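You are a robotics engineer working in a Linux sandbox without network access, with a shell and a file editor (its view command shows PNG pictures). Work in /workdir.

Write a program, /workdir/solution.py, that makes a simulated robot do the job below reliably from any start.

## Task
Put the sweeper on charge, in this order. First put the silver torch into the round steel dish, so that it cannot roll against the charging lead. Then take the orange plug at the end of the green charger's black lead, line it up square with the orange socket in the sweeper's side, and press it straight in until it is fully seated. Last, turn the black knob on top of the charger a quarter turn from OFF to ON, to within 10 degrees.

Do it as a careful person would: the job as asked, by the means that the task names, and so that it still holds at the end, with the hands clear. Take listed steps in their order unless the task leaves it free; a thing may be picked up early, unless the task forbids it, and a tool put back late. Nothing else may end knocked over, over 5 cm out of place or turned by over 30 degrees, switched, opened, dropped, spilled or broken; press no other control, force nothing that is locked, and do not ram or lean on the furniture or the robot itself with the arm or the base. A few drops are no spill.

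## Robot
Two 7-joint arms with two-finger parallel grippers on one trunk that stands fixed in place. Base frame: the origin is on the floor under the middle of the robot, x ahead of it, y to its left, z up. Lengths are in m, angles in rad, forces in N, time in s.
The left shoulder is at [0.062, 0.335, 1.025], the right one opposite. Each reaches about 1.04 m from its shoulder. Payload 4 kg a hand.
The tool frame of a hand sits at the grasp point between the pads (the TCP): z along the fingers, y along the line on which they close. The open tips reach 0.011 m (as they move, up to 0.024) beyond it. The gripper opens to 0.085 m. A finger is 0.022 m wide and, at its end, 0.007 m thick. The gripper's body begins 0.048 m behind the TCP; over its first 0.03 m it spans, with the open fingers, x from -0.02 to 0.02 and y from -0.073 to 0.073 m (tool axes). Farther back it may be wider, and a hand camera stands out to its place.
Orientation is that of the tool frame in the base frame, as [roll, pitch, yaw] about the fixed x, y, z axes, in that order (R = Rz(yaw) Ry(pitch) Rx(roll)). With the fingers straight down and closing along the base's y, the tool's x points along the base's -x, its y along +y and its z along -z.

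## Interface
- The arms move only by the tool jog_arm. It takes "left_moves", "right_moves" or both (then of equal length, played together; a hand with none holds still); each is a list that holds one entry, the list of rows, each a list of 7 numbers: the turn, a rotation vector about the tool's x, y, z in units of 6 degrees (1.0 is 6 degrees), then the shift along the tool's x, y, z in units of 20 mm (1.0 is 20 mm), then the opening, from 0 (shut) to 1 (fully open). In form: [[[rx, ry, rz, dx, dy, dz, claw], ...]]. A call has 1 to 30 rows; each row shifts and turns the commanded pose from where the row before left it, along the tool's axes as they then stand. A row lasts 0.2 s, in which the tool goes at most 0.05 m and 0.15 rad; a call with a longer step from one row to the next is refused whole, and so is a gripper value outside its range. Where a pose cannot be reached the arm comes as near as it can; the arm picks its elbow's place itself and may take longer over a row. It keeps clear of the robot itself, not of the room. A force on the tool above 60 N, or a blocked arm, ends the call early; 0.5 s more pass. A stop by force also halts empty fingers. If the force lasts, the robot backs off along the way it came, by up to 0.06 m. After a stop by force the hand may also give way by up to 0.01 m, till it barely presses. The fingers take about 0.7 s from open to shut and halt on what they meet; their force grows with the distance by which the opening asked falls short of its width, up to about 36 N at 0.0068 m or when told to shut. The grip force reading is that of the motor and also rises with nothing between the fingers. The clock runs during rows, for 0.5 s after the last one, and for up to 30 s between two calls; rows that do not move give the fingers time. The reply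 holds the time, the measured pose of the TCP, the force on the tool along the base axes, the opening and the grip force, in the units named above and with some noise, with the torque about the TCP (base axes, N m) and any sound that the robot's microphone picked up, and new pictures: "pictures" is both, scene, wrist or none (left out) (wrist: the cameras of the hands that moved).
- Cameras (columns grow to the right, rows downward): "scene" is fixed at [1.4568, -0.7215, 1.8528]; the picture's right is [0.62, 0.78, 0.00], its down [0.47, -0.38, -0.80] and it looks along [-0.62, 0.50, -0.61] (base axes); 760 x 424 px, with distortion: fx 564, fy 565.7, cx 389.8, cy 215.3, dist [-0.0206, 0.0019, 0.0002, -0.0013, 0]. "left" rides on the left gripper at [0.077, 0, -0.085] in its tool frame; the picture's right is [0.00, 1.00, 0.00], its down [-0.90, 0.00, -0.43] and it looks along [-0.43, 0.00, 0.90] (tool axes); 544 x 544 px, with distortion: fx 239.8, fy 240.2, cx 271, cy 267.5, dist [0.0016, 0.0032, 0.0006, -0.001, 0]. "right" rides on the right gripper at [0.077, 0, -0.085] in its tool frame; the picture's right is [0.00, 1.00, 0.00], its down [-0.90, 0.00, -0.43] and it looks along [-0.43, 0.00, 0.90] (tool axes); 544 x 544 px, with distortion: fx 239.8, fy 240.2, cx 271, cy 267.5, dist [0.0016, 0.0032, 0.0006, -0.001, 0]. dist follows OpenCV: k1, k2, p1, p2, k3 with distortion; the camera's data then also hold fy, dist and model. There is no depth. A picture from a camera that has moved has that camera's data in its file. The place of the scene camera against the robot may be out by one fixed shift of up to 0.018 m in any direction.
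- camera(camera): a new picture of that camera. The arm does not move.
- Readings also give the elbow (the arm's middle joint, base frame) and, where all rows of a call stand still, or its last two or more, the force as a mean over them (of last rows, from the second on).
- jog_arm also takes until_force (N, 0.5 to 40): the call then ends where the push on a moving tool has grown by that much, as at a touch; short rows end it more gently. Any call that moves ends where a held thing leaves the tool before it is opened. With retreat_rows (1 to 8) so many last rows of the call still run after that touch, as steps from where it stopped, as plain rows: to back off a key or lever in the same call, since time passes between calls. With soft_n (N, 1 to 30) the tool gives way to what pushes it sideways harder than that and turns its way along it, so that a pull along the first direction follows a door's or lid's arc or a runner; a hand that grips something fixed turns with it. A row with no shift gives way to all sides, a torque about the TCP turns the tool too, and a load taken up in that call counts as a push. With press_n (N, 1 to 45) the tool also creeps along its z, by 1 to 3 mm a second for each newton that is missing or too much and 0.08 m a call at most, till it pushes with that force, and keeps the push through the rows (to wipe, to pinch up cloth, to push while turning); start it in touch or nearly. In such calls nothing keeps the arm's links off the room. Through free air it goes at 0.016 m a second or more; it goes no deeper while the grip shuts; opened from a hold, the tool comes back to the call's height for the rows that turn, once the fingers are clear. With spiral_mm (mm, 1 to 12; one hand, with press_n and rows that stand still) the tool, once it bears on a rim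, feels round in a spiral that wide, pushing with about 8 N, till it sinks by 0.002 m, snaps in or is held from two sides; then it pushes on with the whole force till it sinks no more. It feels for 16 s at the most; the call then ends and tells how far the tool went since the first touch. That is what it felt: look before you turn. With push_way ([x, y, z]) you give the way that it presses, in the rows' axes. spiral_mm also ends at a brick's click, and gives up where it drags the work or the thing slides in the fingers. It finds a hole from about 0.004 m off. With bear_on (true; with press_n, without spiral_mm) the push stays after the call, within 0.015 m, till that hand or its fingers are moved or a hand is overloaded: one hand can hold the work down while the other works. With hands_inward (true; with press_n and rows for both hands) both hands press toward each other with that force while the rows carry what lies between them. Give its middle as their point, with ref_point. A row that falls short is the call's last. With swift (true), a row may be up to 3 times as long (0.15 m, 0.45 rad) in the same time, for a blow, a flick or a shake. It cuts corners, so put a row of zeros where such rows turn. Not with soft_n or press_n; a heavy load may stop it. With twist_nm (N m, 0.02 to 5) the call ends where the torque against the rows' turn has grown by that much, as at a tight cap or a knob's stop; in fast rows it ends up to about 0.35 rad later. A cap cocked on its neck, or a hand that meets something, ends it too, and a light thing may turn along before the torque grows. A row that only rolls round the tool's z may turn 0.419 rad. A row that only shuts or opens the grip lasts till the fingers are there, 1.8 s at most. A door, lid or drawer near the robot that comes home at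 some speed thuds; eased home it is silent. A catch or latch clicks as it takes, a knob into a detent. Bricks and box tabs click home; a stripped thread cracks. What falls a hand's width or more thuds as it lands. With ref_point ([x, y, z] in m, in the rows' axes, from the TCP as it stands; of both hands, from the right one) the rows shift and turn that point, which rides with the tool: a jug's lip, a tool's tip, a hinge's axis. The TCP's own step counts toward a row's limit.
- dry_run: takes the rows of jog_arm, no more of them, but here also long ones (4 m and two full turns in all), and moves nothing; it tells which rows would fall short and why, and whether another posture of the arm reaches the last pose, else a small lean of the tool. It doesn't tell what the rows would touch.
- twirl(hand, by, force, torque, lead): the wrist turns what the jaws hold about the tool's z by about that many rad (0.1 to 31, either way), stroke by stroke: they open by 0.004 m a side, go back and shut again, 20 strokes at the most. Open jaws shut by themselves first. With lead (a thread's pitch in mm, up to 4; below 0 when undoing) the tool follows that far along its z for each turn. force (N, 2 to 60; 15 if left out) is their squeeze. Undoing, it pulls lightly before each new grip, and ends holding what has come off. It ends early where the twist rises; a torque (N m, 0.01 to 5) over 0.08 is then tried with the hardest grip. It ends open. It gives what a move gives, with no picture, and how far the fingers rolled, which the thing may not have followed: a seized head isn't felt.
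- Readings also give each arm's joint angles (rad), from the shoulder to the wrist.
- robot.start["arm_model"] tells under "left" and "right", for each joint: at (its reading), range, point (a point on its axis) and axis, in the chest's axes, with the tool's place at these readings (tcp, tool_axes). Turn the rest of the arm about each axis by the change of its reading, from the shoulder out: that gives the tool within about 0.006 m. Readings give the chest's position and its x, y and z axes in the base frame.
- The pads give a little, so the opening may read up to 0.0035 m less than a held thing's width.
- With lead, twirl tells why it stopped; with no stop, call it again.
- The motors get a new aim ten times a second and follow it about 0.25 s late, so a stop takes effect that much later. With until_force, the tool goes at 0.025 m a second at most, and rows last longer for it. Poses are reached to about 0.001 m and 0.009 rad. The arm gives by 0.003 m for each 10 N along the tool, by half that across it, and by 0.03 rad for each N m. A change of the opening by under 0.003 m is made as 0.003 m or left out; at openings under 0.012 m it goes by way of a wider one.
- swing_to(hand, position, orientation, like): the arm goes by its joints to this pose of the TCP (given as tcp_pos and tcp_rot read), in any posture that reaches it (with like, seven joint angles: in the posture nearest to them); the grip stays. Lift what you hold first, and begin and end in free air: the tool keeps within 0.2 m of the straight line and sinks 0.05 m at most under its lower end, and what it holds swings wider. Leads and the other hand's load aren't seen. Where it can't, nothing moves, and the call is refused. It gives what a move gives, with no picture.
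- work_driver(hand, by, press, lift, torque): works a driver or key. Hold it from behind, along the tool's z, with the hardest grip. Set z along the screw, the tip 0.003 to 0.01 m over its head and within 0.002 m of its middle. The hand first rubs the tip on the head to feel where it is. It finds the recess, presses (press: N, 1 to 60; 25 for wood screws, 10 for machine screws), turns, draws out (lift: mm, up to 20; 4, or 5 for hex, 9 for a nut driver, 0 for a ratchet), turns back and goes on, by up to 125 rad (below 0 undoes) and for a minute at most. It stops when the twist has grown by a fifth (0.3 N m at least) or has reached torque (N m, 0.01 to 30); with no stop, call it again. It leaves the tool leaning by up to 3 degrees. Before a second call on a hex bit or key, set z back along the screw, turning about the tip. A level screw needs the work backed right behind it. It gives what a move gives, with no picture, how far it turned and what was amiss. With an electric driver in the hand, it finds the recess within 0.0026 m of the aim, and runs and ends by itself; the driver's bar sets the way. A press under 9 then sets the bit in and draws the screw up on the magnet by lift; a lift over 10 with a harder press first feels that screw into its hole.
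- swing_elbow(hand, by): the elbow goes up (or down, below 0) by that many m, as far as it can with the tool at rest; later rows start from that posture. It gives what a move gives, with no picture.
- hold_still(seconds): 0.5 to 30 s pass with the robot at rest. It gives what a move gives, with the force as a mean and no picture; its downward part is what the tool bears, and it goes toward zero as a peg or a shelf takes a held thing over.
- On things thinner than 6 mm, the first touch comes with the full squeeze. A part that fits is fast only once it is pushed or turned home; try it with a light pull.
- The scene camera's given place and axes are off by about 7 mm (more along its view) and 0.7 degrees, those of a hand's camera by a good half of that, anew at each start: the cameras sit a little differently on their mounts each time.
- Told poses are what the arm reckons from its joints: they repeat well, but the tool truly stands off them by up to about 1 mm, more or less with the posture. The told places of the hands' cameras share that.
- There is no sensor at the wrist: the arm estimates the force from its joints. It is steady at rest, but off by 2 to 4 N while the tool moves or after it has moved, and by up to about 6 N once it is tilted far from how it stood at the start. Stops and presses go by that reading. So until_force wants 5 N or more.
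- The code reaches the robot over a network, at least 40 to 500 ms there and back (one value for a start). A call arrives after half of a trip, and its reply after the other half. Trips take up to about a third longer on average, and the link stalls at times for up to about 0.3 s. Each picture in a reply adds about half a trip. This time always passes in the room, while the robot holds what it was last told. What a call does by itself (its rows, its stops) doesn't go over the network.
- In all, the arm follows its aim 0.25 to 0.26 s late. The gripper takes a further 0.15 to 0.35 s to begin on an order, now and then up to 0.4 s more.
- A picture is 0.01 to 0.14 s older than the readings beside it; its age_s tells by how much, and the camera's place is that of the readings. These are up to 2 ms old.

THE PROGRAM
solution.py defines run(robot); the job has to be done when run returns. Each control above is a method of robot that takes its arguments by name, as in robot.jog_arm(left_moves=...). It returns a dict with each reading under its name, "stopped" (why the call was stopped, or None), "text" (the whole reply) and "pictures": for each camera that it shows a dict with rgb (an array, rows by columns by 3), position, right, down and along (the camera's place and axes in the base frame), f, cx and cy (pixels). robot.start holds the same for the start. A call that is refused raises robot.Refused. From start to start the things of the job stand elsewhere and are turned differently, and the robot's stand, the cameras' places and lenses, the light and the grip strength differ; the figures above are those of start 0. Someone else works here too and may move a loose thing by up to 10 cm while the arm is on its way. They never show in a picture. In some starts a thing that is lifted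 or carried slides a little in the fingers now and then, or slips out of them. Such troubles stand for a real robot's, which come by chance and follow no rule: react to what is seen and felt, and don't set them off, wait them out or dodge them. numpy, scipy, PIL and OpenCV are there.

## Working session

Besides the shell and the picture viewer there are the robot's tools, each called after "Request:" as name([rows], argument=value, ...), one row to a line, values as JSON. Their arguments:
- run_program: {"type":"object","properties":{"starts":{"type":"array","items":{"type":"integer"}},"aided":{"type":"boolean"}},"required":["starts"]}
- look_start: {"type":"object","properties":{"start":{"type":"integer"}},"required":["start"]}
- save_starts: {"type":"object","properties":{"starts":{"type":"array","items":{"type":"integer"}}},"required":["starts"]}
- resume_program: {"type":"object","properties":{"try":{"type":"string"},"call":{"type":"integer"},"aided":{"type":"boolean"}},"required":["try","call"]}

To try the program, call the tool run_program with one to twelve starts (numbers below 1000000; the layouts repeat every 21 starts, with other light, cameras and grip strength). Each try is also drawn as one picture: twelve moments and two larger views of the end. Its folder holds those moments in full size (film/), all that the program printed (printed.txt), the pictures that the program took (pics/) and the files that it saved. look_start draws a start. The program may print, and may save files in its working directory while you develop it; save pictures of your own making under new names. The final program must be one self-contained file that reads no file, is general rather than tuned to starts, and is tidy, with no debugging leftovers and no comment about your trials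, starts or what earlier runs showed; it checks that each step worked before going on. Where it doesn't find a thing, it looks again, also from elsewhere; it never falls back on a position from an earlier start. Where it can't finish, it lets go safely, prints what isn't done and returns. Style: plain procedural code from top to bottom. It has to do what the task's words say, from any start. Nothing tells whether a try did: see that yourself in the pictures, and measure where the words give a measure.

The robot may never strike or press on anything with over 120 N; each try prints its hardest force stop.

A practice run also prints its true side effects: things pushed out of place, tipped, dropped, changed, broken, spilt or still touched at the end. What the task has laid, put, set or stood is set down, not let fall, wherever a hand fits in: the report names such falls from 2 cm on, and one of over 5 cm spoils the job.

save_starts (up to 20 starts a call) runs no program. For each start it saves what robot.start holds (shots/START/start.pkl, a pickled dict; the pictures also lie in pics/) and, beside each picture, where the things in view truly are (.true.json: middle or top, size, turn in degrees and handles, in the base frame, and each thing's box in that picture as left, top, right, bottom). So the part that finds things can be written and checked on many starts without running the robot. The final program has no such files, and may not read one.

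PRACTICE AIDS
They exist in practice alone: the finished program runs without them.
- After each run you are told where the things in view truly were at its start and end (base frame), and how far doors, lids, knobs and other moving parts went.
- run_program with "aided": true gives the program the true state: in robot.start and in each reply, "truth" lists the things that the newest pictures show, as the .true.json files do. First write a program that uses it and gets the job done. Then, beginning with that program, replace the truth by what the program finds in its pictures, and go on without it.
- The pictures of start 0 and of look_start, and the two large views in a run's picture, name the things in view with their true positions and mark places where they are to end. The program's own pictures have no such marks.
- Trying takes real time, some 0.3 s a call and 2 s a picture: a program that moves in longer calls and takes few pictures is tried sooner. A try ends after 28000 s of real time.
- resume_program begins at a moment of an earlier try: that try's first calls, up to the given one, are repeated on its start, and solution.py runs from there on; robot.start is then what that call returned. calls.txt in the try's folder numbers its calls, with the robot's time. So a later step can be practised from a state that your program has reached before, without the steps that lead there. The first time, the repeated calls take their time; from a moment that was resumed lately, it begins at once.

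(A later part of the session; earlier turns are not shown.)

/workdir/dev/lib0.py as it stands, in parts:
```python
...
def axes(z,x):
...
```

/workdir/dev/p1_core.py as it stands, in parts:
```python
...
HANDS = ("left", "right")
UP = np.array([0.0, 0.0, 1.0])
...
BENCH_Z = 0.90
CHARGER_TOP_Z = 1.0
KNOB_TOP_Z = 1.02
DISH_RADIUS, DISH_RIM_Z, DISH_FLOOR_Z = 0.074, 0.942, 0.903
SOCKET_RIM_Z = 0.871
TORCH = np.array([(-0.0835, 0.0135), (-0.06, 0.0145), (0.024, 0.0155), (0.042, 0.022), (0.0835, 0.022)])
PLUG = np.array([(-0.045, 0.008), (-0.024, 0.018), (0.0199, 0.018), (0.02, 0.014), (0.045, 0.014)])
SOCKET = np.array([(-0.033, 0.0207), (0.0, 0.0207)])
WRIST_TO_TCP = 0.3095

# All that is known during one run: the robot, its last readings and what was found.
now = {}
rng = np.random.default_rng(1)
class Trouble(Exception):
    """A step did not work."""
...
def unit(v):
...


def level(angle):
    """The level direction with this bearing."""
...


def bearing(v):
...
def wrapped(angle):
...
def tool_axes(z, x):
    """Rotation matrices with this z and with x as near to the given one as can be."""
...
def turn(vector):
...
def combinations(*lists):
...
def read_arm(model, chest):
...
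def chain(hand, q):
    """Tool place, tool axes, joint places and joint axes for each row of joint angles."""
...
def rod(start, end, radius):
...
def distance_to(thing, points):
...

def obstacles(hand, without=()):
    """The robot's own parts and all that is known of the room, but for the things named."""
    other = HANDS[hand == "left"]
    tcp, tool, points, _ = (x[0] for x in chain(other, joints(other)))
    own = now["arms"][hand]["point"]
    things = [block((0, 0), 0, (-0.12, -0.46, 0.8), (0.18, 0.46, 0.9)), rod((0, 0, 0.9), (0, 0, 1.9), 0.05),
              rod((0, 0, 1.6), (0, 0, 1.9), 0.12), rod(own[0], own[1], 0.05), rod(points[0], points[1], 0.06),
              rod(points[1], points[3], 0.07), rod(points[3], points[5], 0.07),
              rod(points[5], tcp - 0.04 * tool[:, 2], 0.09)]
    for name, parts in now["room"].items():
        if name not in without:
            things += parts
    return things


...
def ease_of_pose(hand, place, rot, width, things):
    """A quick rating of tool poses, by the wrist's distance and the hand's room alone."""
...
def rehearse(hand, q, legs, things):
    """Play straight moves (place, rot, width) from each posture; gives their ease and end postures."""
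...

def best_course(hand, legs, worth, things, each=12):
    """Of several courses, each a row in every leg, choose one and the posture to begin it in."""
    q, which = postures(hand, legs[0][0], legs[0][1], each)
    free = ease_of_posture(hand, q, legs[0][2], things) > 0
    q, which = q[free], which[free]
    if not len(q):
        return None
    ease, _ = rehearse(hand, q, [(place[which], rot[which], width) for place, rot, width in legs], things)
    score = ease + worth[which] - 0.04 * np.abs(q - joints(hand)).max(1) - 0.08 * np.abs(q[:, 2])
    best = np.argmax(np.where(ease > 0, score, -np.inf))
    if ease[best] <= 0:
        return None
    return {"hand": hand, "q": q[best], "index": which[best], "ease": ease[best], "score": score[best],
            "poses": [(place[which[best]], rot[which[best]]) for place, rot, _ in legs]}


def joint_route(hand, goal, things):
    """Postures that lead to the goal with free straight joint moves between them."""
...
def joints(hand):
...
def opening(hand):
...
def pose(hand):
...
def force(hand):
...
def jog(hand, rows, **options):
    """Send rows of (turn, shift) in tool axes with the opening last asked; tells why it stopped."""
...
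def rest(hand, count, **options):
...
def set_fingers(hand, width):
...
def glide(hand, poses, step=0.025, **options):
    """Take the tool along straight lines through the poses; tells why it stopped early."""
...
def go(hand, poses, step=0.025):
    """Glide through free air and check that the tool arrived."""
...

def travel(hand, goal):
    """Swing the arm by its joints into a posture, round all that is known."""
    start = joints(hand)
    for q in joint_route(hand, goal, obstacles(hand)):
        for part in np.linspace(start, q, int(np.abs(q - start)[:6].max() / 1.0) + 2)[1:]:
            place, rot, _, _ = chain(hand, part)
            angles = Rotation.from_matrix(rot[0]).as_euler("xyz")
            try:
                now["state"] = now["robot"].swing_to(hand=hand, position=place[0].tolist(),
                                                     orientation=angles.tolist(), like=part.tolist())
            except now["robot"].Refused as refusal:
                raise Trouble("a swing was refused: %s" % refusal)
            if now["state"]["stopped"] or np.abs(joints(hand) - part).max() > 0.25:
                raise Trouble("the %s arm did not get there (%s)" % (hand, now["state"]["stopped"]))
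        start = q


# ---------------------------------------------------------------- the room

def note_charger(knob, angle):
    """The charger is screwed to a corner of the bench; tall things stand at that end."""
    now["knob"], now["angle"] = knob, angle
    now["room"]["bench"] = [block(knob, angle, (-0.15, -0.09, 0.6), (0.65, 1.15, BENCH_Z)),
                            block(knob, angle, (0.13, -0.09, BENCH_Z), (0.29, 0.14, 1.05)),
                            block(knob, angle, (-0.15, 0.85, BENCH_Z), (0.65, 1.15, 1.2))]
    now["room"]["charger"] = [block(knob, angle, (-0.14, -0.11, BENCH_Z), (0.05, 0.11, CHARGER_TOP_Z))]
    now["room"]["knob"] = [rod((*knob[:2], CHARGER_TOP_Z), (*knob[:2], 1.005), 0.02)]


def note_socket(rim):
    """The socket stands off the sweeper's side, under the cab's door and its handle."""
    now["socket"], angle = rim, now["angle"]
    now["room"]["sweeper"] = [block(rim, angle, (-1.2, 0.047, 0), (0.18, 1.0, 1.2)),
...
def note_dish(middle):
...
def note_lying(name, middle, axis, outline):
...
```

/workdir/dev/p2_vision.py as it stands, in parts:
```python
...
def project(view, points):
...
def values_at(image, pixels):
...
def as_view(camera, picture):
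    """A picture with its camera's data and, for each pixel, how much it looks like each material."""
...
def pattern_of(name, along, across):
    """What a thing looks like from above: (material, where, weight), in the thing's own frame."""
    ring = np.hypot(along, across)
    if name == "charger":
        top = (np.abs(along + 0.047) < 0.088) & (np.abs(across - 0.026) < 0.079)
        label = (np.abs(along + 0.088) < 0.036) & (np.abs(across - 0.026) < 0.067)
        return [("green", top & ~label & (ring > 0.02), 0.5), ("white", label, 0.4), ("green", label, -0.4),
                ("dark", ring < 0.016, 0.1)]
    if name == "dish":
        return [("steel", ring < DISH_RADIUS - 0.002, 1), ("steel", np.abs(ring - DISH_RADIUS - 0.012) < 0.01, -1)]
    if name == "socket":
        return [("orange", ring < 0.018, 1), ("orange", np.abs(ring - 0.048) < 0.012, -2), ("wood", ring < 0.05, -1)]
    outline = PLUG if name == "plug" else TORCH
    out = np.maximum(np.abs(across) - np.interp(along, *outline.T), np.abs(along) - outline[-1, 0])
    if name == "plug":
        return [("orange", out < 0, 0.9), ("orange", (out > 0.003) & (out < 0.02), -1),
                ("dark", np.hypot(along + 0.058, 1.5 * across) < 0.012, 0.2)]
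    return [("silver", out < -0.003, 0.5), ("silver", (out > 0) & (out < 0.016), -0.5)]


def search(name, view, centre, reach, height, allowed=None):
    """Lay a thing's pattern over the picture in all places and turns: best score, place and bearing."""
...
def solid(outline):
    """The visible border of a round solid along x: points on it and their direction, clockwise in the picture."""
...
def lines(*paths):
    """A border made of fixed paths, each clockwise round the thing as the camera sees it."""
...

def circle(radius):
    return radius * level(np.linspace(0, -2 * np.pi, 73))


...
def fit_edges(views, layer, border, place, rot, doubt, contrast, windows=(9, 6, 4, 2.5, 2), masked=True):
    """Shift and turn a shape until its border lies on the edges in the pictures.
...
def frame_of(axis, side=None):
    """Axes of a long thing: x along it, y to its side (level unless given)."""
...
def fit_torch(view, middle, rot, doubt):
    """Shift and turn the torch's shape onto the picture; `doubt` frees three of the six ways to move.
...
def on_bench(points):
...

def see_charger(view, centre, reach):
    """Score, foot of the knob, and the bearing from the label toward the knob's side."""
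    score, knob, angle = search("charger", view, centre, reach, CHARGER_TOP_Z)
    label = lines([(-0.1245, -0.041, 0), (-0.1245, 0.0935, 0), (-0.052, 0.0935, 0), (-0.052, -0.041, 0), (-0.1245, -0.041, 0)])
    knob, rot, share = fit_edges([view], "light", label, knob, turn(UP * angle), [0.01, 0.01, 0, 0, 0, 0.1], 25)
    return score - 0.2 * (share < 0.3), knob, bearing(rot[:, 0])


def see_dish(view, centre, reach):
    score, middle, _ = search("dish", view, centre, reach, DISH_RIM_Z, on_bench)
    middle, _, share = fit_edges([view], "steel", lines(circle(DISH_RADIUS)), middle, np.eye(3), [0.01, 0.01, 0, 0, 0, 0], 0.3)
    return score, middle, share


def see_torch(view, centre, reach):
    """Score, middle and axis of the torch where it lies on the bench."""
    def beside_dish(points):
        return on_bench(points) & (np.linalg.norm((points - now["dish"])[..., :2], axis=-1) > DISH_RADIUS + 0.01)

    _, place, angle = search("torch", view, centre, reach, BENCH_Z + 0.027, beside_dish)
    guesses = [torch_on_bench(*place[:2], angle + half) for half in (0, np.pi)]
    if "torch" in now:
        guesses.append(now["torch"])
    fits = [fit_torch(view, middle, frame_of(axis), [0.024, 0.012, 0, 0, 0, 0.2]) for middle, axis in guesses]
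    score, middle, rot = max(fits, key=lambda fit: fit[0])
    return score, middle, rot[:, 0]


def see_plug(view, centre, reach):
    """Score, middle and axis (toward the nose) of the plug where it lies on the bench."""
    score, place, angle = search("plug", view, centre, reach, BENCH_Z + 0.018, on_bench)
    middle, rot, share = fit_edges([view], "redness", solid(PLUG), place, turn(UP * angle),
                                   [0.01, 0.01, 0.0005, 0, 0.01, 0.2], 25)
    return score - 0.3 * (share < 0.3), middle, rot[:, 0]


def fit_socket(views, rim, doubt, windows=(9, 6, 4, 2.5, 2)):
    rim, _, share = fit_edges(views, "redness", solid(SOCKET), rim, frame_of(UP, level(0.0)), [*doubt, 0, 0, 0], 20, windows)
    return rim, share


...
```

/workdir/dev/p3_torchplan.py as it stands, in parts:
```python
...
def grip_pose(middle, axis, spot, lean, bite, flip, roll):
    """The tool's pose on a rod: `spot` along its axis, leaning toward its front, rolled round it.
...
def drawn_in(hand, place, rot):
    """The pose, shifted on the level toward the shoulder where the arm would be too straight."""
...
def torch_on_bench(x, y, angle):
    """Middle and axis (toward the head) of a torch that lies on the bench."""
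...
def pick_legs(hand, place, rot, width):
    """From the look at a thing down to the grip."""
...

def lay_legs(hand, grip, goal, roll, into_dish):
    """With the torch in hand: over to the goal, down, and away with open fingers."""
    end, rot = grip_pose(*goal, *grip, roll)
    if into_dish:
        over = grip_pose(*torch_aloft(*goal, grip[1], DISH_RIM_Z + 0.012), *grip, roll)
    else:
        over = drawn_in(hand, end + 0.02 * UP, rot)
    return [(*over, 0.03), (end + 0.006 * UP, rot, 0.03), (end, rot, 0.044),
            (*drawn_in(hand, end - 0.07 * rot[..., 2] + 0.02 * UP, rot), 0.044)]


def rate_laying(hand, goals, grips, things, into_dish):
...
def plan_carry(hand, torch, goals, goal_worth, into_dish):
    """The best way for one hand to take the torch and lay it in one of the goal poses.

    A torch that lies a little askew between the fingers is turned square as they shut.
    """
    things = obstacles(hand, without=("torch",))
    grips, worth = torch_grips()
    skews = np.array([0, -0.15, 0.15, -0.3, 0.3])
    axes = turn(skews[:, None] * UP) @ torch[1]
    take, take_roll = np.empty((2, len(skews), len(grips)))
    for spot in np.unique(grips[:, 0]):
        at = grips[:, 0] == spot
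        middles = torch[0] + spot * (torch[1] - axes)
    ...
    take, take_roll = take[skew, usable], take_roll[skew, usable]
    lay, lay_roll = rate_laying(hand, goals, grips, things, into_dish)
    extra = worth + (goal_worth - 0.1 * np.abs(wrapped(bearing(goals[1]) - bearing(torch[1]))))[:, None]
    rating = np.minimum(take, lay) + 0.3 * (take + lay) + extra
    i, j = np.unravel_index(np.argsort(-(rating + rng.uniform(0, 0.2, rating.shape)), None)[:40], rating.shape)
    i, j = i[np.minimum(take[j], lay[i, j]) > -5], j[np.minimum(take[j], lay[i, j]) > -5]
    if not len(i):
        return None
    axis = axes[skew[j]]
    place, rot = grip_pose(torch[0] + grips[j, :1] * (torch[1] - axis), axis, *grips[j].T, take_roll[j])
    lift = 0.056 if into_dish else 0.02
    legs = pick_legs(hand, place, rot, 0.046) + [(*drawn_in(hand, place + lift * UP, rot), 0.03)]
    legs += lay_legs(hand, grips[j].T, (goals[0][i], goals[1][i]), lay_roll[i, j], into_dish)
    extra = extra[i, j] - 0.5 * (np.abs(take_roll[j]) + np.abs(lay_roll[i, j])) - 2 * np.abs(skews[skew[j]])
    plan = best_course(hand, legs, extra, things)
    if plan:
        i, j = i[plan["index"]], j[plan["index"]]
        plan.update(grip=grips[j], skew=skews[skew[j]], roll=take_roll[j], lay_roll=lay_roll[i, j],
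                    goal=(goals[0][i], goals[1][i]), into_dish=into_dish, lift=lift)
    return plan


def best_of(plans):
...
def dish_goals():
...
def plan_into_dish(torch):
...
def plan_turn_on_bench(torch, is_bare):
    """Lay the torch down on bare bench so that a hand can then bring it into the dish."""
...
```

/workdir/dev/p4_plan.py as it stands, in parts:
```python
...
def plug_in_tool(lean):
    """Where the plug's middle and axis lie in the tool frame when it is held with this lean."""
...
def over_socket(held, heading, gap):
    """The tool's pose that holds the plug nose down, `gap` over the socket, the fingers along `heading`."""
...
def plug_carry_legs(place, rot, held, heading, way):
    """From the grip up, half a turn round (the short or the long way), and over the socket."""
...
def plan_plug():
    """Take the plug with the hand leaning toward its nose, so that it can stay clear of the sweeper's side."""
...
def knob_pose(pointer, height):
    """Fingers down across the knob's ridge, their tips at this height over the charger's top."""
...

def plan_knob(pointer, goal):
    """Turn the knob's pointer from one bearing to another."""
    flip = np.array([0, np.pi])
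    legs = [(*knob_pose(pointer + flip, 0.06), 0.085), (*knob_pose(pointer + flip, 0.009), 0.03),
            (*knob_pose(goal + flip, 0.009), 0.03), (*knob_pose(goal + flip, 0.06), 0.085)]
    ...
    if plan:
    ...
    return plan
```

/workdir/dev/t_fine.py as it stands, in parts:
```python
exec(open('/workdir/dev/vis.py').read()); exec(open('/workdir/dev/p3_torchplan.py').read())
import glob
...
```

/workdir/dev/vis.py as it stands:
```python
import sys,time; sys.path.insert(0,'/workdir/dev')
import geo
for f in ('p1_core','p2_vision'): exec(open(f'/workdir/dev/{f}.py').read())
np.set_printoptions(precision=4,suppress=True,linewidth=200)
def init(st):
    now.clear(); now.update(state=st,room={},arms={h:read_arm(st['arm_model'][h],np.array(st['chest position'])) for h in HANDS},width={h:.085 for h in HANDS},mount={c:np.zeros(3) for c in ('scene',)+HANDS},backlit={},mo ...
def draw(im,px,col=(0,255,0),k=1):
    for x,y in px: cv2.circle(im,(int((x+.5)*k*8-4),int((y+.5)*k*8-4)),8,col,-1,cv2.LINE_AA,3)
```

View /workdir/dev/m1.png

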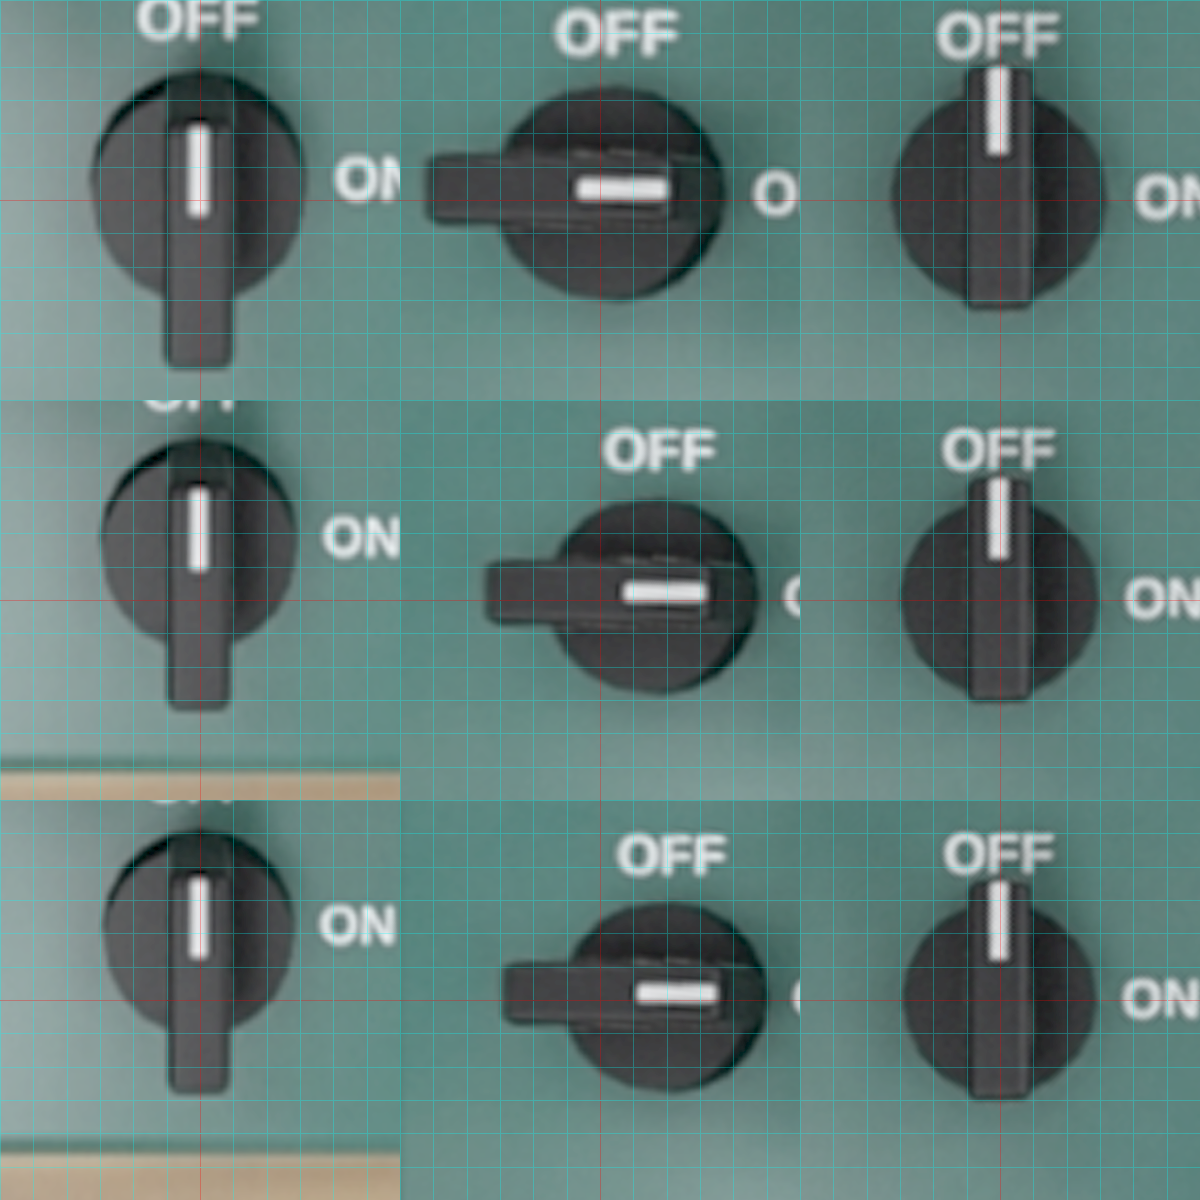

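```bash
cd /workdir; python3 - <<'EOF'
s=open('dev/p1_core.py').read()
s=s.replace('KNOB_TOP_Z = 1.02\n','KNOB_TOP_Z = 1.022\n')
s=s.replace('''SOCKET = np.array([(-0.033, 0.0207), (0.0, 0.0207)])
''','''SOCKET = np.array([(-0.033, 0.0207), (0.0, 0.0207)])
KNOB_FOOT = np.array([(0.0, 0.016), (0.006, 0.016)])
SEAT_DEPTH = 0.025
''')
s=s.replace('''def obstacles(hand, without=()):
    """The robot's own parts and all that is known of the room, but for the things named."""
    other = HANDS[hand == "left"]
    tcp, tool, points, _ = (x[0] for x in chain(other, joints(other)))
''','''def obstacles(hand, without=(), parked=True):
    """The robot's own parts and all that is known of the room, but for the things named."""
    other = HANDS[hand == "left"]
    tcp, tool, points, _ = (x[0] for x in chain(other, now["home"][other] if parked else joints(other)))
''')
s=s.replace('joint_route(hand, goal, obstacles(hand))','joint_route(hand, goal, obstacles(hand, parked=False))')
s=s.replace('''def best_course(''','''def best_from_here(hand, legs, worth, things):
    """Of several courses, each a row in every leg, the poses of the best that begins in the present posture."""
    ease, _ = rehearse(hand, np.tile(joints(hand), (len(worth), 1)), legs, things)
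    best = np.argmax(np.where(ease > -0.2, ease + worth, -np.inf))
    if ease[best] <= -0.2:
        raise Trouble("the %s arm has no free way from where it stands" % hand)
    return best, [(place[best], rot[best]) for place, rot, _ in legs]


def checked(hand, legs, without):
    """The poses of one course, once it is found free from the present posture."""
    legs = [(place[None], rot[None], width) for place, rot, width in legs]
    return best_from_here(hand, legs, np.zeros(1), obstacles(hand, without))[1]


def best_course(''')
s=s.replace('''def travel(hand, goal):''','''def nudge(hand, shift, step, **options):
    """Shift the tool in a straight line, in base axes; tells why it stopped early."""
    place, rot = pose(hand)
    return glide(hand, [(place + shift, rot)], step, **options)


def heard(*sounds):
    return any(sound in line for line in now["state"]["text"].splitlines() if line.startswith("heard") for sound in sounds)


def travel(hand, goal):''')
s=s.replace('''        start = q

''','''        start = q


def park(hand):
    if np.abs(joints(hand) - now["home"][hand]).max() > 0.1:
        travel(hand, now["home"][hand])


def begin(plan):
    """Bring the plan's hand, open, to its first pose, and the other one out of its way."""
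    hand = plan["hand"]
    park(HANDS[hand == "left"])
    if opening(hand) < 0.084:
        set_fingers(hand, 0.085)
    travel(hand, plan["q"])
    return hand

''')
open('dev/p1_core.py','w').write(s)

s=open('dev/p2_vision.py').read()
s=s.replace('(np.abs(along + 0.047) < 0.088) & (np.abs(across - 0.026) < 0.079)','(np.abs(along + 0.045) < 0.085) & (np.abs(across - 0.025) < 0.075)')
s=s.replace('(np.abs(along + 0.088) < 0.036) & (np.abs(across - 0.026) < 0.067)','(np.abs(along + 0.085) < 0.035) & (np.abs(across - 0.025) < 0.065)')
s=s.replace('''def circle(radius):''','''def rectangle(x0, x1, y0, y1):
    return [(x0, y0, 0), (x0, y1, 0), (x1, y1, 0), (x1, y0, 0), (x0, y0, 0)]


def circle(radius):''')
a=s.index('def see_charger')
s=s[:a]+'''def see_charger(view, centre, reach):
    """Score, foot of the knob, and the direction from the label toward the knob's side."""
    score, knob, angle = search("charger", view, centre, reach, CHARGER_TOP_Z)
    label = lines(rectangle(-0.1195, -0.0495, -0.04, 0.09))
    knob, rot, share = fit_edges([view], "light", label, knob, turn(UP * angle), [0.01, 0.01, 0, 0, 0, 0.1], 25)
    return score - 0.2 * (share < 0.3), knob, rot[:, 0]


def see_dish(view, centre, reach):
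    """Score and middle of the dish's rim."""
    score, middle, _ = search("dish", view, centre, reach, DISH_RIM_Z, on_bench)
    rim = lines(circle(DISH_RADIUS))
    middle, _, share = fit_edges([view], "steel", rim, middle, np.eye(3), [0.01, 0.01, 0, 0, 0, 0], 0.3)
    return score + 0.4 * (share - 0.6), middle, UP


def see_torch(view, centre, reach):
    """Score, middle and axis (toward the head) of the torch where it lies on the bench."""
    def beside_dish(points):
        return on_bench(points) & (np.linalg.norm((points - now["dish"])[..., :2], axis=-1) > DISH_RADIUS + 0.01)

    _, place, angle = search("torch", view, centre, reach, BENCH_Z + 0.027, beside_dish)
    guesses = [torch_on_bench(*place[:2], angle + half) for half in (0, np.pi)]
    if "torch" in now:
        guesses.append(now["torch"])
    fits = [fit_torch(view, middle, frame_of(axis), [0.024, 0.012, 0, 0, 0, 0.2]) for middle, axis in guesses]
    score, middle, rot = max(fits, key=lambda fit: fit[0])
    return score, *torch_on_bench(*middle[:2], bearing(rot[:, 0]))


def see_plug(view, centre, reach):
    """Score, middle and axis (toward the nose) of the plug where it lies on the bench."""
    score, place, angle = search("plug", view, centre, reach, BENCH_Z + 0.018, on_bench)
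    middle, rot, share = fit_edges([view], "redness", solid(PLUG), place, turn(UP * angle),
                                   [0.01, 0.01, 0.0005, 0, 0.01, 0.2], 25)
    return score - 0.3 * (share < 0.3), middle, rot[:, 0]


def fit_socket(views, rim, doubt):
    """The middle of the socket's rim, and the share of its border that was seen."""
    upright = frame_of(UP, level(0.0))
    rim, _, share = fit_edges(views, "redness", solid(SOCKET), rim, upright, [0.003, doubt, doubt, 0, 0, 0], 20)
    return rim, share


def see_socket(view, centre, reach):
    """Score and middle of the socket's rim, beside the bench."""
    score, place, _ = search("socket", view, centre, reach, SOCKET_RIM_Z - 0.016, lambda points: ~on_bench(points))
    rim, share = fit_socket([view], place + 0.016 * UP, 0.02)
    return score - 0.3 * (share < 0.3), rim, UP


def see_held_plug(view, held):
    """The plug's middle and axis in the tool frame. It can slide and pivot between the pads."""
    place, rot = pose(view["camera"])
    fits = []
    for slide in (0, -0.01, 0.01):
        frame = frame_of(rot @ held[1], rot[:, 1])
        fits.append(fit_edges([view], "redness", solid(PLUG), place + rot @ (held[0] + slide * held[1]), frame,
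                              [0.006, 0.001, 0.004, 0, 0.15, 0.01], 25))
        if fits[-1][2] > 0.7:
            break
    middle, frame, share = max(fits, key=lambda fit: fit[2])
    if share < 0.35:
        raise Trouble("the plug was not seen between the fingers")
    return (middle - place) @ rot, frame[:, 0] @ rot


def see_pointer(view):
    """Measure where the knob is, and give the bearing of its white pointer."""
    score, knob, ahead = see_charger(view, now["knob"], 0.04)
    knob, _, share = fit_edges([view], "shade", solid(KNOB_FOOT), knob, frame_of(UP, ahead), [0, 0.002, 0.002, 0, 0, 0],
                               15, (6, 4, 2.5, 2))
    top, angles = knob + (KNOB_TOP_Z - CHARGER_TOP_Z) * UP, np.radians(np.arange(0, 360, 3.0))
    rays = np.arange(0.006, 0.0161, 0.001)[:, None, None] * level(angles)
    shine = values_at(view["light"], project(view, top + rays)).mean(0)
    _, rot, mark = fit_edges([view], "light", lines(rectangle(0.005, 0.017, -0.0013, 0.0013)), top,
                             turn(UP * angles[shine.argmax()]), [0.001, 0.001, 0, 0, 0, 0.2], 20, (3, 2, 2))
    if score < 0.5 or share < 0.25 or mark < 0.5:
        raise Trouble("the knob was not seen well")
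    note_charger(knob, bearing(ahead))
    return bearing(rot[:, 0])
'''
open('dev/p2_vision.py','w').write(s)

s=open('dev/p3_torchplan.py').read()
old=s[s.index('    axis = axes[skew[j]]\n'):s.index('    legs += lay_legs')]
s=s.replace(old,'''    legs = take_legs(hand, torch, grips[j].T, skews[skew[j]], take_roll[j], into_dish)
''')
s=s.replace('into_dish=into_dish, lift=lift)','into_dish=into_dish)')
s=s.replace('''def lay_legs(''','''def take_legs(hand, torch, grip, skew, roll, into_dish):
    """Down to the torch and up with it. One that lies a little askew is turned square as the fingers shut."""
    axis = turn(np.multiply.outer(skew, UP)) @ torch[1]
    place, rot = grip_pose(torch[0] + grip[0][..., None] * (torch[1] - axis), axis, *grip, roll)
    return pick_legs(hand, place, rot, 0.046) + [(*drawn_in(hand, place + (0.056 if into_dish else 0.02) * UP, rot), 0.03)]


def lay_legs(''')
s=s.replace('''    """The best way for one hand to take the torch and lay it in one of the goal poses.

    A torch that lies a little askew between the fingers is turned square as they shut.
    """''','''    """The best way for one hand to take the torch and lay it in one of the goal poses."""''')
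open('dev/p3_torchplan.py','w').write(s)
EOF
cat > dev/p5_main.py <<'EOF'
# ---------------------------------------------------------------- looking round

def look_at(target, distance, side=None):
    """Take a hand's camera to a place over the target, if wished toward one side of it, and look."""
    heading, tilt, spin = combinations(np.radians(np.arange(0, 360, 30)), np.radians([5, 20, 35, 50]),
                                       np.radians(np.arange(0, 360, 45)))
    rot = tool_axes(-np.sin(tilt)[:, None] * level(heading) - np.cos(tilt)[:, None] * UP, level(spin))
    place = target - rot @ ([0.077, 0, -0.085] + distance * unit([-0.15, 0, 1]))
    worth = -tilt if side is None else np.cos(heading - side) * np.sin(tilt) - 0.3 * tilt
    plans = []
    for hand in HANDS:
        things = obstacles(hand)
        ease = ease_of_pose(hand, place, rot, 0.085, things)
        some = np.argsort(-(ease + worth + rng.uniform(0, 0.1, len(ease))))[:30]
        plans.append(best_course(hand, [(place[some], rot[some], 0.085)], worth[some], things, 8))
    if not best_of(plans):
        raise Trouble("no hand can look there")
    return snap(begin(best_of(plans)))


def other_views(centre):
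    """New pictures of a place, one after another, from more and more sides."""
    yield snap("scene")
    if "bench" in now["room"]:
        for side in (None, 0, 2.1, -2.1):
            try:
                yield look_at(centre, 0.32, side)
            except Trouble as trouble:
                print("Looking round: %s." % trouble)
        for hand in HANDS:
            park(hand)
    else:
        for hand in HANDS:
            for spin in (1.5, 3.0, 4.5):
                travel(hand, now["home"][hand] - np.sign(now["home"][hand][6]) * spin * np.eye(7)[6])
                yield snap(hand)
            park(hand)
    yield snap("scene")


def spotted(name, views, centre, reach):
    """Look for a thing in these pictures and note where it is; tells whether it was there."""
    see, least = {"charger": (see_charger, 0.66), "socket": (see_socket, 0.6), "dish": (see_dish, 0.6),
                  "torch": (see_torch, 0.68), "plug": (see_plug, 0.6)}[name]
    sightings = [(see(view, centre, reach), view["camera"] in HANDS) for view in views]
    sightings = [(score + 0.15 * near, place, axis) for (score, place, axis), near in sightings if score > least]
    if not sightings:
        return False
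    _, place, axis = max(sightings, key=lambda sighting: sighting[0])
    if name == "charger":
        note_charger(place, bearing(axis))
    elif name == "socket":
        note_socket(place)
    elif name == "dish":
        note_dish(place)
    else:
        note_lying(name, place, axis, TORCH if name == "torch" else PLUG)
    return True


def locate(name, views, centre, reach):
    """Find a thing in the pictures at hand, or else in new ones."""
    if not spotted(name, views, centre, reach):
        if not any(spotted(name, [view], centre, reach + 0.1) for view in other_views(centre)):
            raise Trouble("the %s was not found" % name)


def survey():
    views = [as_view(camera, picture) for camera, picture in now["state"]["pictures"].items()]
    locate("charger", views, np.array([0.6, 0, BENCH_Z]), 0.6)
    corner, rot = now["knob"] * [1, 1, 0] + BENCH_Z * UP, turn(UP * now["angle"])
    locate("socket", views, corner + rot @ [-0.35, 0.5, 0], 0.22)
    for name in ("dish", "torch", "plug"):
        locate(name, views, corner + rot @ [0.15, 0.42, 0], 0.4)


def has_moved(before, after):
    return np.linalg.norm(after[0] - before[0]) > 0.008 or after[1] @ before[1] < np.cos(0.1)


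def take(name, hand, legs_now, width, without):
    """Come down on a lying thing, looking anew on the way, and shut the fingers on it. Gives the poses to go on with."""
    for _ in range(4):
        if not spotted(name, [snap(hand)], now[name][0], 0.13):
            raise Trouble("the %s is not where it was" % name)
        poses, before = checked(hand, legs_now(), without), now[name]
        set_fingers(hand, width)
        go(hand, poses[:2])
        steady = spotted(name, [snap(hand)], now[name][0], 0.13) and not has_moved(before, now[name])
        if steady:
            poses = checked(hand, legs_now()[1:], without)
            go(hand, poses[:1])
            if not glide(hand, poses[1:2], 0.004, until_force=9):
                set_fingers(hand, 0)
                rest(hand, 3)
                if holding(hand, name):
                    return poses[2:]
                set_fingers(hand, width)
            go(hand, poses[:1], 0.01)
        go(hand, checked(hand, legs_now()[:1], without))
        set_fingers(hand, 0.085)
    raise Trouble("the %s could not be taken" % name)


def holding(hand, name):
    low, high = (0.022, 0.036) if name == "torch" else (0.02, 0.041)
    return now["width"][hand] == 0 and low < opening(hand) < high


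def carry(hand, name, poses, step=0.015):
    stopped = glide(hand, poses, step)
    if not holding(hand, name):
        raise Trouble("the %s slipped out of the fingers" % name)
    if stopped:
        raise Trouble("the hand was stopped with the %s (%s)" % (name, stopped))


def back_off(hand, width=0.05):
    """Open the fingers and draw the hand back out of whatever it is near."""
    set_fingers(hand, max(width, opening(hand)))
    place, rot = pose(hand)
    ways = unit(np.array([-rot[:, 2] + 0.3 * UP, -rot[:, 2], -rot[:, 2] + UP, UP]))
    legs = [(*drawn_in(hand, place + 0.08 * ways, np.tile(rot, (4, 1, 1))), width)]
    ease, _ = rehearse(hand, np.tile(joints(hand), (4, 1)), legs, obstacles(hand, without=("torch", "plug", "knob")))
    glide(hand, [(legs[0][0][np.argmax(ease - 0.2 * np.arange(4))], rot)], 0.015)


# ---------------------------------------------------------------- the torch

def bare_bench(views, torch):
    """A test that tells for places whether the pictures show free bench all round them."""
    around = np.vstack([np.zeros(3), 0.02 * level(np.arange(6) * np.pi / 3), 0.04 * level(np.arange(10) * np.pi / 5)])

    def is_bare(places):
        points = places[..., None, :] * [1, 1, 0] + around + BENCH_Z * UP
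        wood = np.max([values_at(view["wood"], project(view, points)) for view in views], 0)
        own = distance_to(rod(torch[0] - 0.085 * torch[1], torch[0] + 0.085 * torch[1], 0), points) < 0.05
        return np.all(((wood > 0.3) | own) & on_bench(points), -1)

    return is_bare


def lay_torch(hand, plan):
    """Bring the torch over its goal, lower it till it bears, and let go."""
    if plan["into_dish"]:
        spotted("dish", [snap(hand)], now["dish"], 0.13)
    for _ in range(3):
        goals = dish_goals() if plan["into_dish"] else tuple(x[None] for x in plan["goal"])
        things, dish = obstacles(hand, without=("torch",)), now["dish"]
        rating, roll = (x[:, 0] for x in rate_laying(hand, goals, plan["grip"][None], things, plan["into_dish"]))
        worth = 0.3 * rating - 0.5 * np.abs(roll) - 0.3 * np.abs(wrapped(bearing(goals[1]) - bearing(plan["goal"][1])))
        grips = np.tile(plan["grip"], (len(roll), 1)).T
        best, poses = best_from_here(hand, lay_legs(hand, grips, goals, roll, plan["into_dish"]), worth, things)
        carry(hand, "torch", poses[:1])
        if plan["into_dish"]:
            spotted("dish", [snap(hand)], dish, 0.13)
        if np.linalg.norm(now["dish"] - dish) < 0.006:
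            break
    if not glide(hand, poses[1:2], 0.004, until_force=7):
        glide(hand, [(poses[2][0] - 0.006 * UP, poses[2][1])], 0.0015, until_force=5)
    set_fingers(hand, 0.044)
    note_lying("torch", goals[0][best], goals[1][best], TORCH)
    go(hand, poses[3:], 0.015)


def stow_torch():
    turned = 0
    for _ in range(8):
        view = look_at((now["torch"][0] + now["dish"]) / 2, 0.32)
        locate("dish", [view], now["dish"], 0.13)
        if now.get("laid"):
            return
        locate("torch", [view], now["torch"][0], 0.15)
        plan = plan_into_dish(now["torch"])
        if not plan or (plan["score"] < -0.6 and not turned):
            plan = plan_turn_on_bench(now["torch"], bare_bench([view, snap("scene")], now["torch"])) or plan
        if not plan:
            raise Trouble("no hand can take the torch")
        hand = begin(plan)
        try:
            poses = take("torch", hand, lambda: take_legs(hand, now["torch"], plan["grip"], plan["skew"], plan["roll"], plan["into_dish"]),
                         0.046 if abs(plan["roll"]) > 0.1 else 0.056, ("torch",))
            carry(hand, "torch", poses, 0.01)
            lay_torch(hand, plan)
            turned += not plan["into_dish"]
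            now["laid"] = plan["into_dish"]
        except Trouble as trouble:
            print("Trying again: %s." % trouble)
            put_down(hand, "torch")
    raise Trouble("the torch does not lie in the dish")


def put_down(hand, name):
    if holding(hand, name):
        place, rot = pose(hand)
        glide(hand, [(place * [1, 1, 0] + (BENCH_Z + 0.012) * UP, rot)], 0.003, until_force=6)
    back_off(hand)


# ---------------------------------------------------------------- the plug

def line_up(hand, held, heading):
    """Come down over the socket in steps, measuring plug and socket in the same pictures."""
    views = []
    for gap in (0.04, 0.022, 0.008):
        carry(hand, "plug", checked(hand, [(*over_socket(held, heading, gap), 0.036)], ("plug", "socket")), 0.01)
        views.append(snap(hand))
        held = see_held_plug(views[-1], held)
        rim, share = fit_socket(views, now["socket"], 0.006)
        if share < 0.35:
            raise Trouble("the socket was not seen under the plug")
        note_socket(rim)
    return held


def depth_in_socket(hand, held):
    place, rot = pose(hand)
    return now["socket"][2] - (place + rot @ (held[0] + PLUG[-1, 0] * held[1]))[2]


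def enter_socket(hand, held, heading):
    """Lower the plug gently. Where it meets the rim, lift it and try a little to one side."""
    for ahead, aside in ((0, 0), (2, 0), (-2, 0), (1, 1.8), (-1, -1.8), (1, -1.8), (-1, 1.8), (4, 0), (-4, 0)):
        offset = 0.001 * (ahead * level(heading) + aside * level(heading + np.pi / 2))
        place, rot = over_socket(held, heading, 0.004)
        carry(hand, "plug", [(place + offset, rot)], 0.004)
        nudge(hand, -0.013 * UP, 0.001, until_force=5)
        if depth_in_socket(hand, held) > 0.005:
            return True
        nudge(hand, 0.006 * UP, 0.003)
    return False


def press_home(hand, held):
    """Press the plug straight down till it snaps in."""
    for push in (20, 32):
        start = pose(hand)[0]
        stroke = SEAT_DEPTH - depth_in_socket(hand, held) + 0.0008 * push
        if not nudge(hand, -stroke * UP, 0.0015, until_force=push):
            snapped = heard("snap", "click")
            nudge(hand, (stroke - (start - pose(hand)[0])[2]) * UP, 0.003)
        else:
            snapped = heard("snap", "click")
        if snapped:
            return True
    return False


def plug_in():
    for _ in range(5):
        plan = plan_plug()
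        if not plan:
            raise Trouble("no hand can take the plug")
        hand = begin(plan)
        lean, heading = plan["lean"], plan["heading"]

        def legs_now():
            place, rot = grip_pose(*now["plug"], -0.015, lean, 0.0135, 1, 0)
            return pick_legs(hand, place, rot, 0.06) + plug_carry_legs(place, rot, plug_in_tool(lean), heading, plan["way"])

        poses = take("plug", hand, legs_now, 0.06, ("plug", "socket"))
        carry(hand, "plug", poses[:1], 0.01)
        held = see_held_plug(snap(hand), plug_in_tool(lean))
        carry(hand, "plug", poses[1:], 0.02)
        held = line_up(hand, held, heading)
        if not (enter_socket(hand, held, heading) and press_home(hand, held)):
            raise Trouble("the plug did not go in")
        snap(hand)
        set_fingers(hand, 0.052)
        place, rot = pose(hand)
        go(hand, [(place - 0.09 * rot[:, :, 2][0] if rot.ndim == 3 else place - 0.09 * rot[:, 2], rot)], 0.015)
        snap(hand)
        now["room"]["plug"] = [rod(now["socket"], now["socket"] + 0.1 * UP, 0.02)]
        return


# ---------------------------------------------------------------- the knob

def switch_on():
    pointer = now["angle"] + np.pi
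    for _ in range(4):
        plan = plan_knob(pointer, now["angle"] + np.pi / 2)
        if not plan:
            raise Trouble("no hand can reach the knob")
        hand = begin(plan)
        pointer = see_pointer(snap(hand))
        goal = now["angle"] + np.pi / 2
        poses = checked(hand, knob_legs(pointer, goal, plan["flip"]), ("knob",))
        set_fingers(hand, 0.03)
        go(hand, poses[:1])
        if not glide(hand, poses[1:2], 0.004, until_force=9):
            set_fingers(hand, 0)
            rest(hand, 3)
            if 0.006 < opening(hand) < 0.014:
                jog(hand, [(UP * wrapped(pointer - goal) / 24, np.zeros(3))] * 24, twist_nm=1.0)
            set_fingers(hand, 0.03)
        nudge(hand, 0.05 * UP, 0.015)
        set_fingers(hand, 0.085)
        pointer = see_pointer(snap(hand))
        if abs(wrapped(pointer - now["angle"] - np.pi / 2)) < np.radians(6):
            return
    raise Trouble("the knob does not point to ON")


def run(robot):
    start = robot.start
    now.clear()
    now.update(robot=robot, state=start, room={}, width=dict.fromkeys(HANDS, 0.085), backlit={}, mount_share={},
               mount=dict.fromkeys(("scene", *HANDS), np.zeros(3)),
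               arms={hand: read_arm(start["arm_model"][hand], np.array(start["chest position"])) for hand in HANDS})
    now["home"] = {hand: joints(hand) for hand in HANDS}
    try:
        survey()
        stow_torch()
        plug_in()
        switch_on()
    except Trouble as trouble:
        print("Not done: %s." % trouble)
    for hand in HANDS:
        park(hand)
EOF
python3 - <<'EOF'
s=open('/workdir/dev/p4_plan.py').read()
a=s.index('def plan_knob')
s=s[:a]+'''def knob_legs(pointer, goal, flip):
    return [(*knob_pose(pointer + flip, 0.06), 0.085), (*knob_pose(pointer + flip, 0.009), 0.03),
            (*knob_pose(goal + flip, 0.009), 0.03), (*knob_pose(goal + flip, 0.06), 0.085)]


def plan_knob(pointer, goal):
    """Turn the knob's pointer from one bearing to another, with the hand either way round."""
    flip = np.array([0, np.pi])
    legs = knob_legs(pointer, goal, flip)
    plan = best_of(best_course(hand, legs, np.zeros(2), obstacles(hand, without=("knob",)), 30) for hand in HANDS)
    if plan:
        plan["flip"] = flip[plan["index"]]
    return plan
'''
open('/workdir/dev/p4_plan.py','w').write(s)
EOF
cat > dev/log.py <<'EOF'


import pickle, functools, traceback
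np.set_printoptions(precision=4, suppress=True, linewidth=200)
TR = {}; CNT = [0]
NAMES = {'torch': 'torch', 'dish': 'steel parts dish', 'plug': 'orange charge plug', 'socket': 'orange charge socket', 'charger': 'charger switch'}
def _t(): return '%6.1f' % now['state']['time']
def _tr(n):
    t = TR.get(NAMES[n])
    return t and {k: t[k] for k in ('centre', 'yaw', 'tilt', 'foot_top_z', 'now', '_n') if k in t}
def snap(camera):
    r = now['robot'].camera(camera=camera); CNT[0] += 1
    for t in r.get('truth') or []: TR[t['name']] = dict(t, _n=CNT[0])
    import sys
    tag = sys._getframe(1).f_code.co_name
    keep = {k: v for k, v in now.items() if k not in ('robot', 'backlit')}
    keep['state'] = {k: v for k, v in now['state'].items() if k != 'pictures'}
    p = dict(r['pictures'][camera]); cv2.imwrite('s%02d.png' % CNT[0], np.asarray(p.pop('rgb'))[:, :, ::-1])
    pickle.dump(dict(now=keep, camera=camera, picture=p, truth=r.get('truth'), tag=tag), open('s%02d.pkl' % CNT[0], 'wb'))
    v = as_view(camera, r['pictures'][camera])
    print(_t(), 'snap', CNT[0], camera, tag, *([('mount', now['mount'][camera], round(float(now['mount_share'].get(camera, 0)), 2))] if tag in ('look_at',) else []))
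    if tag in ('lay_torch',): print('      TRUE torch', _tr('torch'), 'tcp', pose(camera)[0])
    return v
def _wrap(name, show):
    f = globals()[name]
    @functools.wraps(f)
    def g(*a, **k):
        try: r = f(*a, **k)
        except Trouble as e: print(_t(), name, 'TROUBLE', e); raise
        try: show(r, *a, **k)
        except Exception: traceback.print_exc()
        return r
    globals()[name] = g
def _see(n):
    def show(r, view, *a):
        t = _tr(n); e = ''
        if t:
            c = np.array(t['centre'])
            if n == 'socket': c = c - 0.013 * level(np.radians(t['yaw'] + 90)); c[2] = 0.871
            e = 'err %s' % np.round((r[1] - c) * 1000, 1)
            if n in ('torch', 'plug'): e += ' yaw %.1f tilt %s' % (np.degrees(wrapped(bearing(r[2]) - np.radians(t['yaw'] + 90 * (n == 'plug')))), t['tilt'])
            if t.get('_n', 0) != CNT[0]: e += ' (old)'
        print('       see', n, view['camera'], '%.2f' % r[0], r[1], '%.0f' % np.degrees(bearing(r[2])), e)
    _wrap('see_' + n, show)
for n in NAMES: _see(n)
def _plan(r, *a):
    print(_t(), 'plan', r and {k: (np.round(v, 3) if isinstance(v, (float, np.ndarray)) else v) for k, v in r.items() if k not in ('poses', 'index', 'goal')})
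for n in ('plan_into_dish', 'plan_turn_on_bench', 'plan_plug', 'plan_knob'): _wrap(n, _plan)
def _held(r, view, held):
    p, R = pose(view['camera']); t = _tr('plug')
    print('       held', r[0], 'lean %.1f' % np.degrees(np.arcsin(r[1][2])), 'y %.3f' % r[1][1], 'mid', p + R @ r[0], 'true', t)
_wrap('see_held_plug', _held)
_wrap('fit_socket', lambda r, views, *a: len(a) and a[1] < 0.01 and print('       socket', r[0], '%.2f' % r[1]))
_wrap('see_pointer', lambda r, *a: print('       pointer %.1f' % np.degrees(wrapped(now['angle'] + np.pi - r)), now['knob'], np.degrees(now['angle']), _tr('charger')))
def _jog(r, hand, rows, **o):
    st = now['state']; snd = [l for l in st['text'].split('\n') if l.startswith('heard')]
    if r or snd or o: print(_t(), '  jog', hand, len(rows), o, pose(hand)[0], 'F', force(hand), 'w', st[hand + '_width'], str(r)[:110], snd)
_wrap('jog', _jog)
_wrap('take', lambda r, name, hand, *a: print(_t(), 'took', name, opening(hand), pose(hand)[0]))
for n in ('enter_socket', 'press_home'): _wrap(n, lambda r, hand, held, *a, n=n: print(_t(), n, r, 'depth %.4f' % depth_in_socket(hand, held), force(hand)))
for n in ('stow_torch', 'plug_in', 'switch_on'): _wrap(n, lambda r, n=n: print(_t(), 'DONE', n, _tr('torch') if n == 'stow_torch' else ''))
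_run = run
def run(robot):
    TR.clear(); CNT[0] = 0
    for t in robot.start.get('truth') or []: TR[t['name']] = dict(t, _n=0)
    _run(robot)
EOF
cat > dev/build.sh <<'EOF'
#!/bin/bash
cd /workdir/dev
python3 - "$@" <<'PY'
import sys
s='\n\n\n'.join(open(f).read().strip('\n') for f in ('p1_core.py','p2_vision.py','p3_torchplan.py','p4_plan.py','p5_main.py'))+'\n'
for f in sys.argv[1:]: s+=open(f).read()
open('../solution.py','w').write(s)
PY
python3 -m py_compile ../solution.py && rm -rf ../__pycache__; wc -l ../solution.py
EOF
chmod +x dev/build.sh; dev/build.sh log.py; sed -i 's/mount_share={})/mount_share={}); now["home"]={h:joints(h) for h in HANDS}/' dev/vis.py
```

```text
1456 ../solution.py
```

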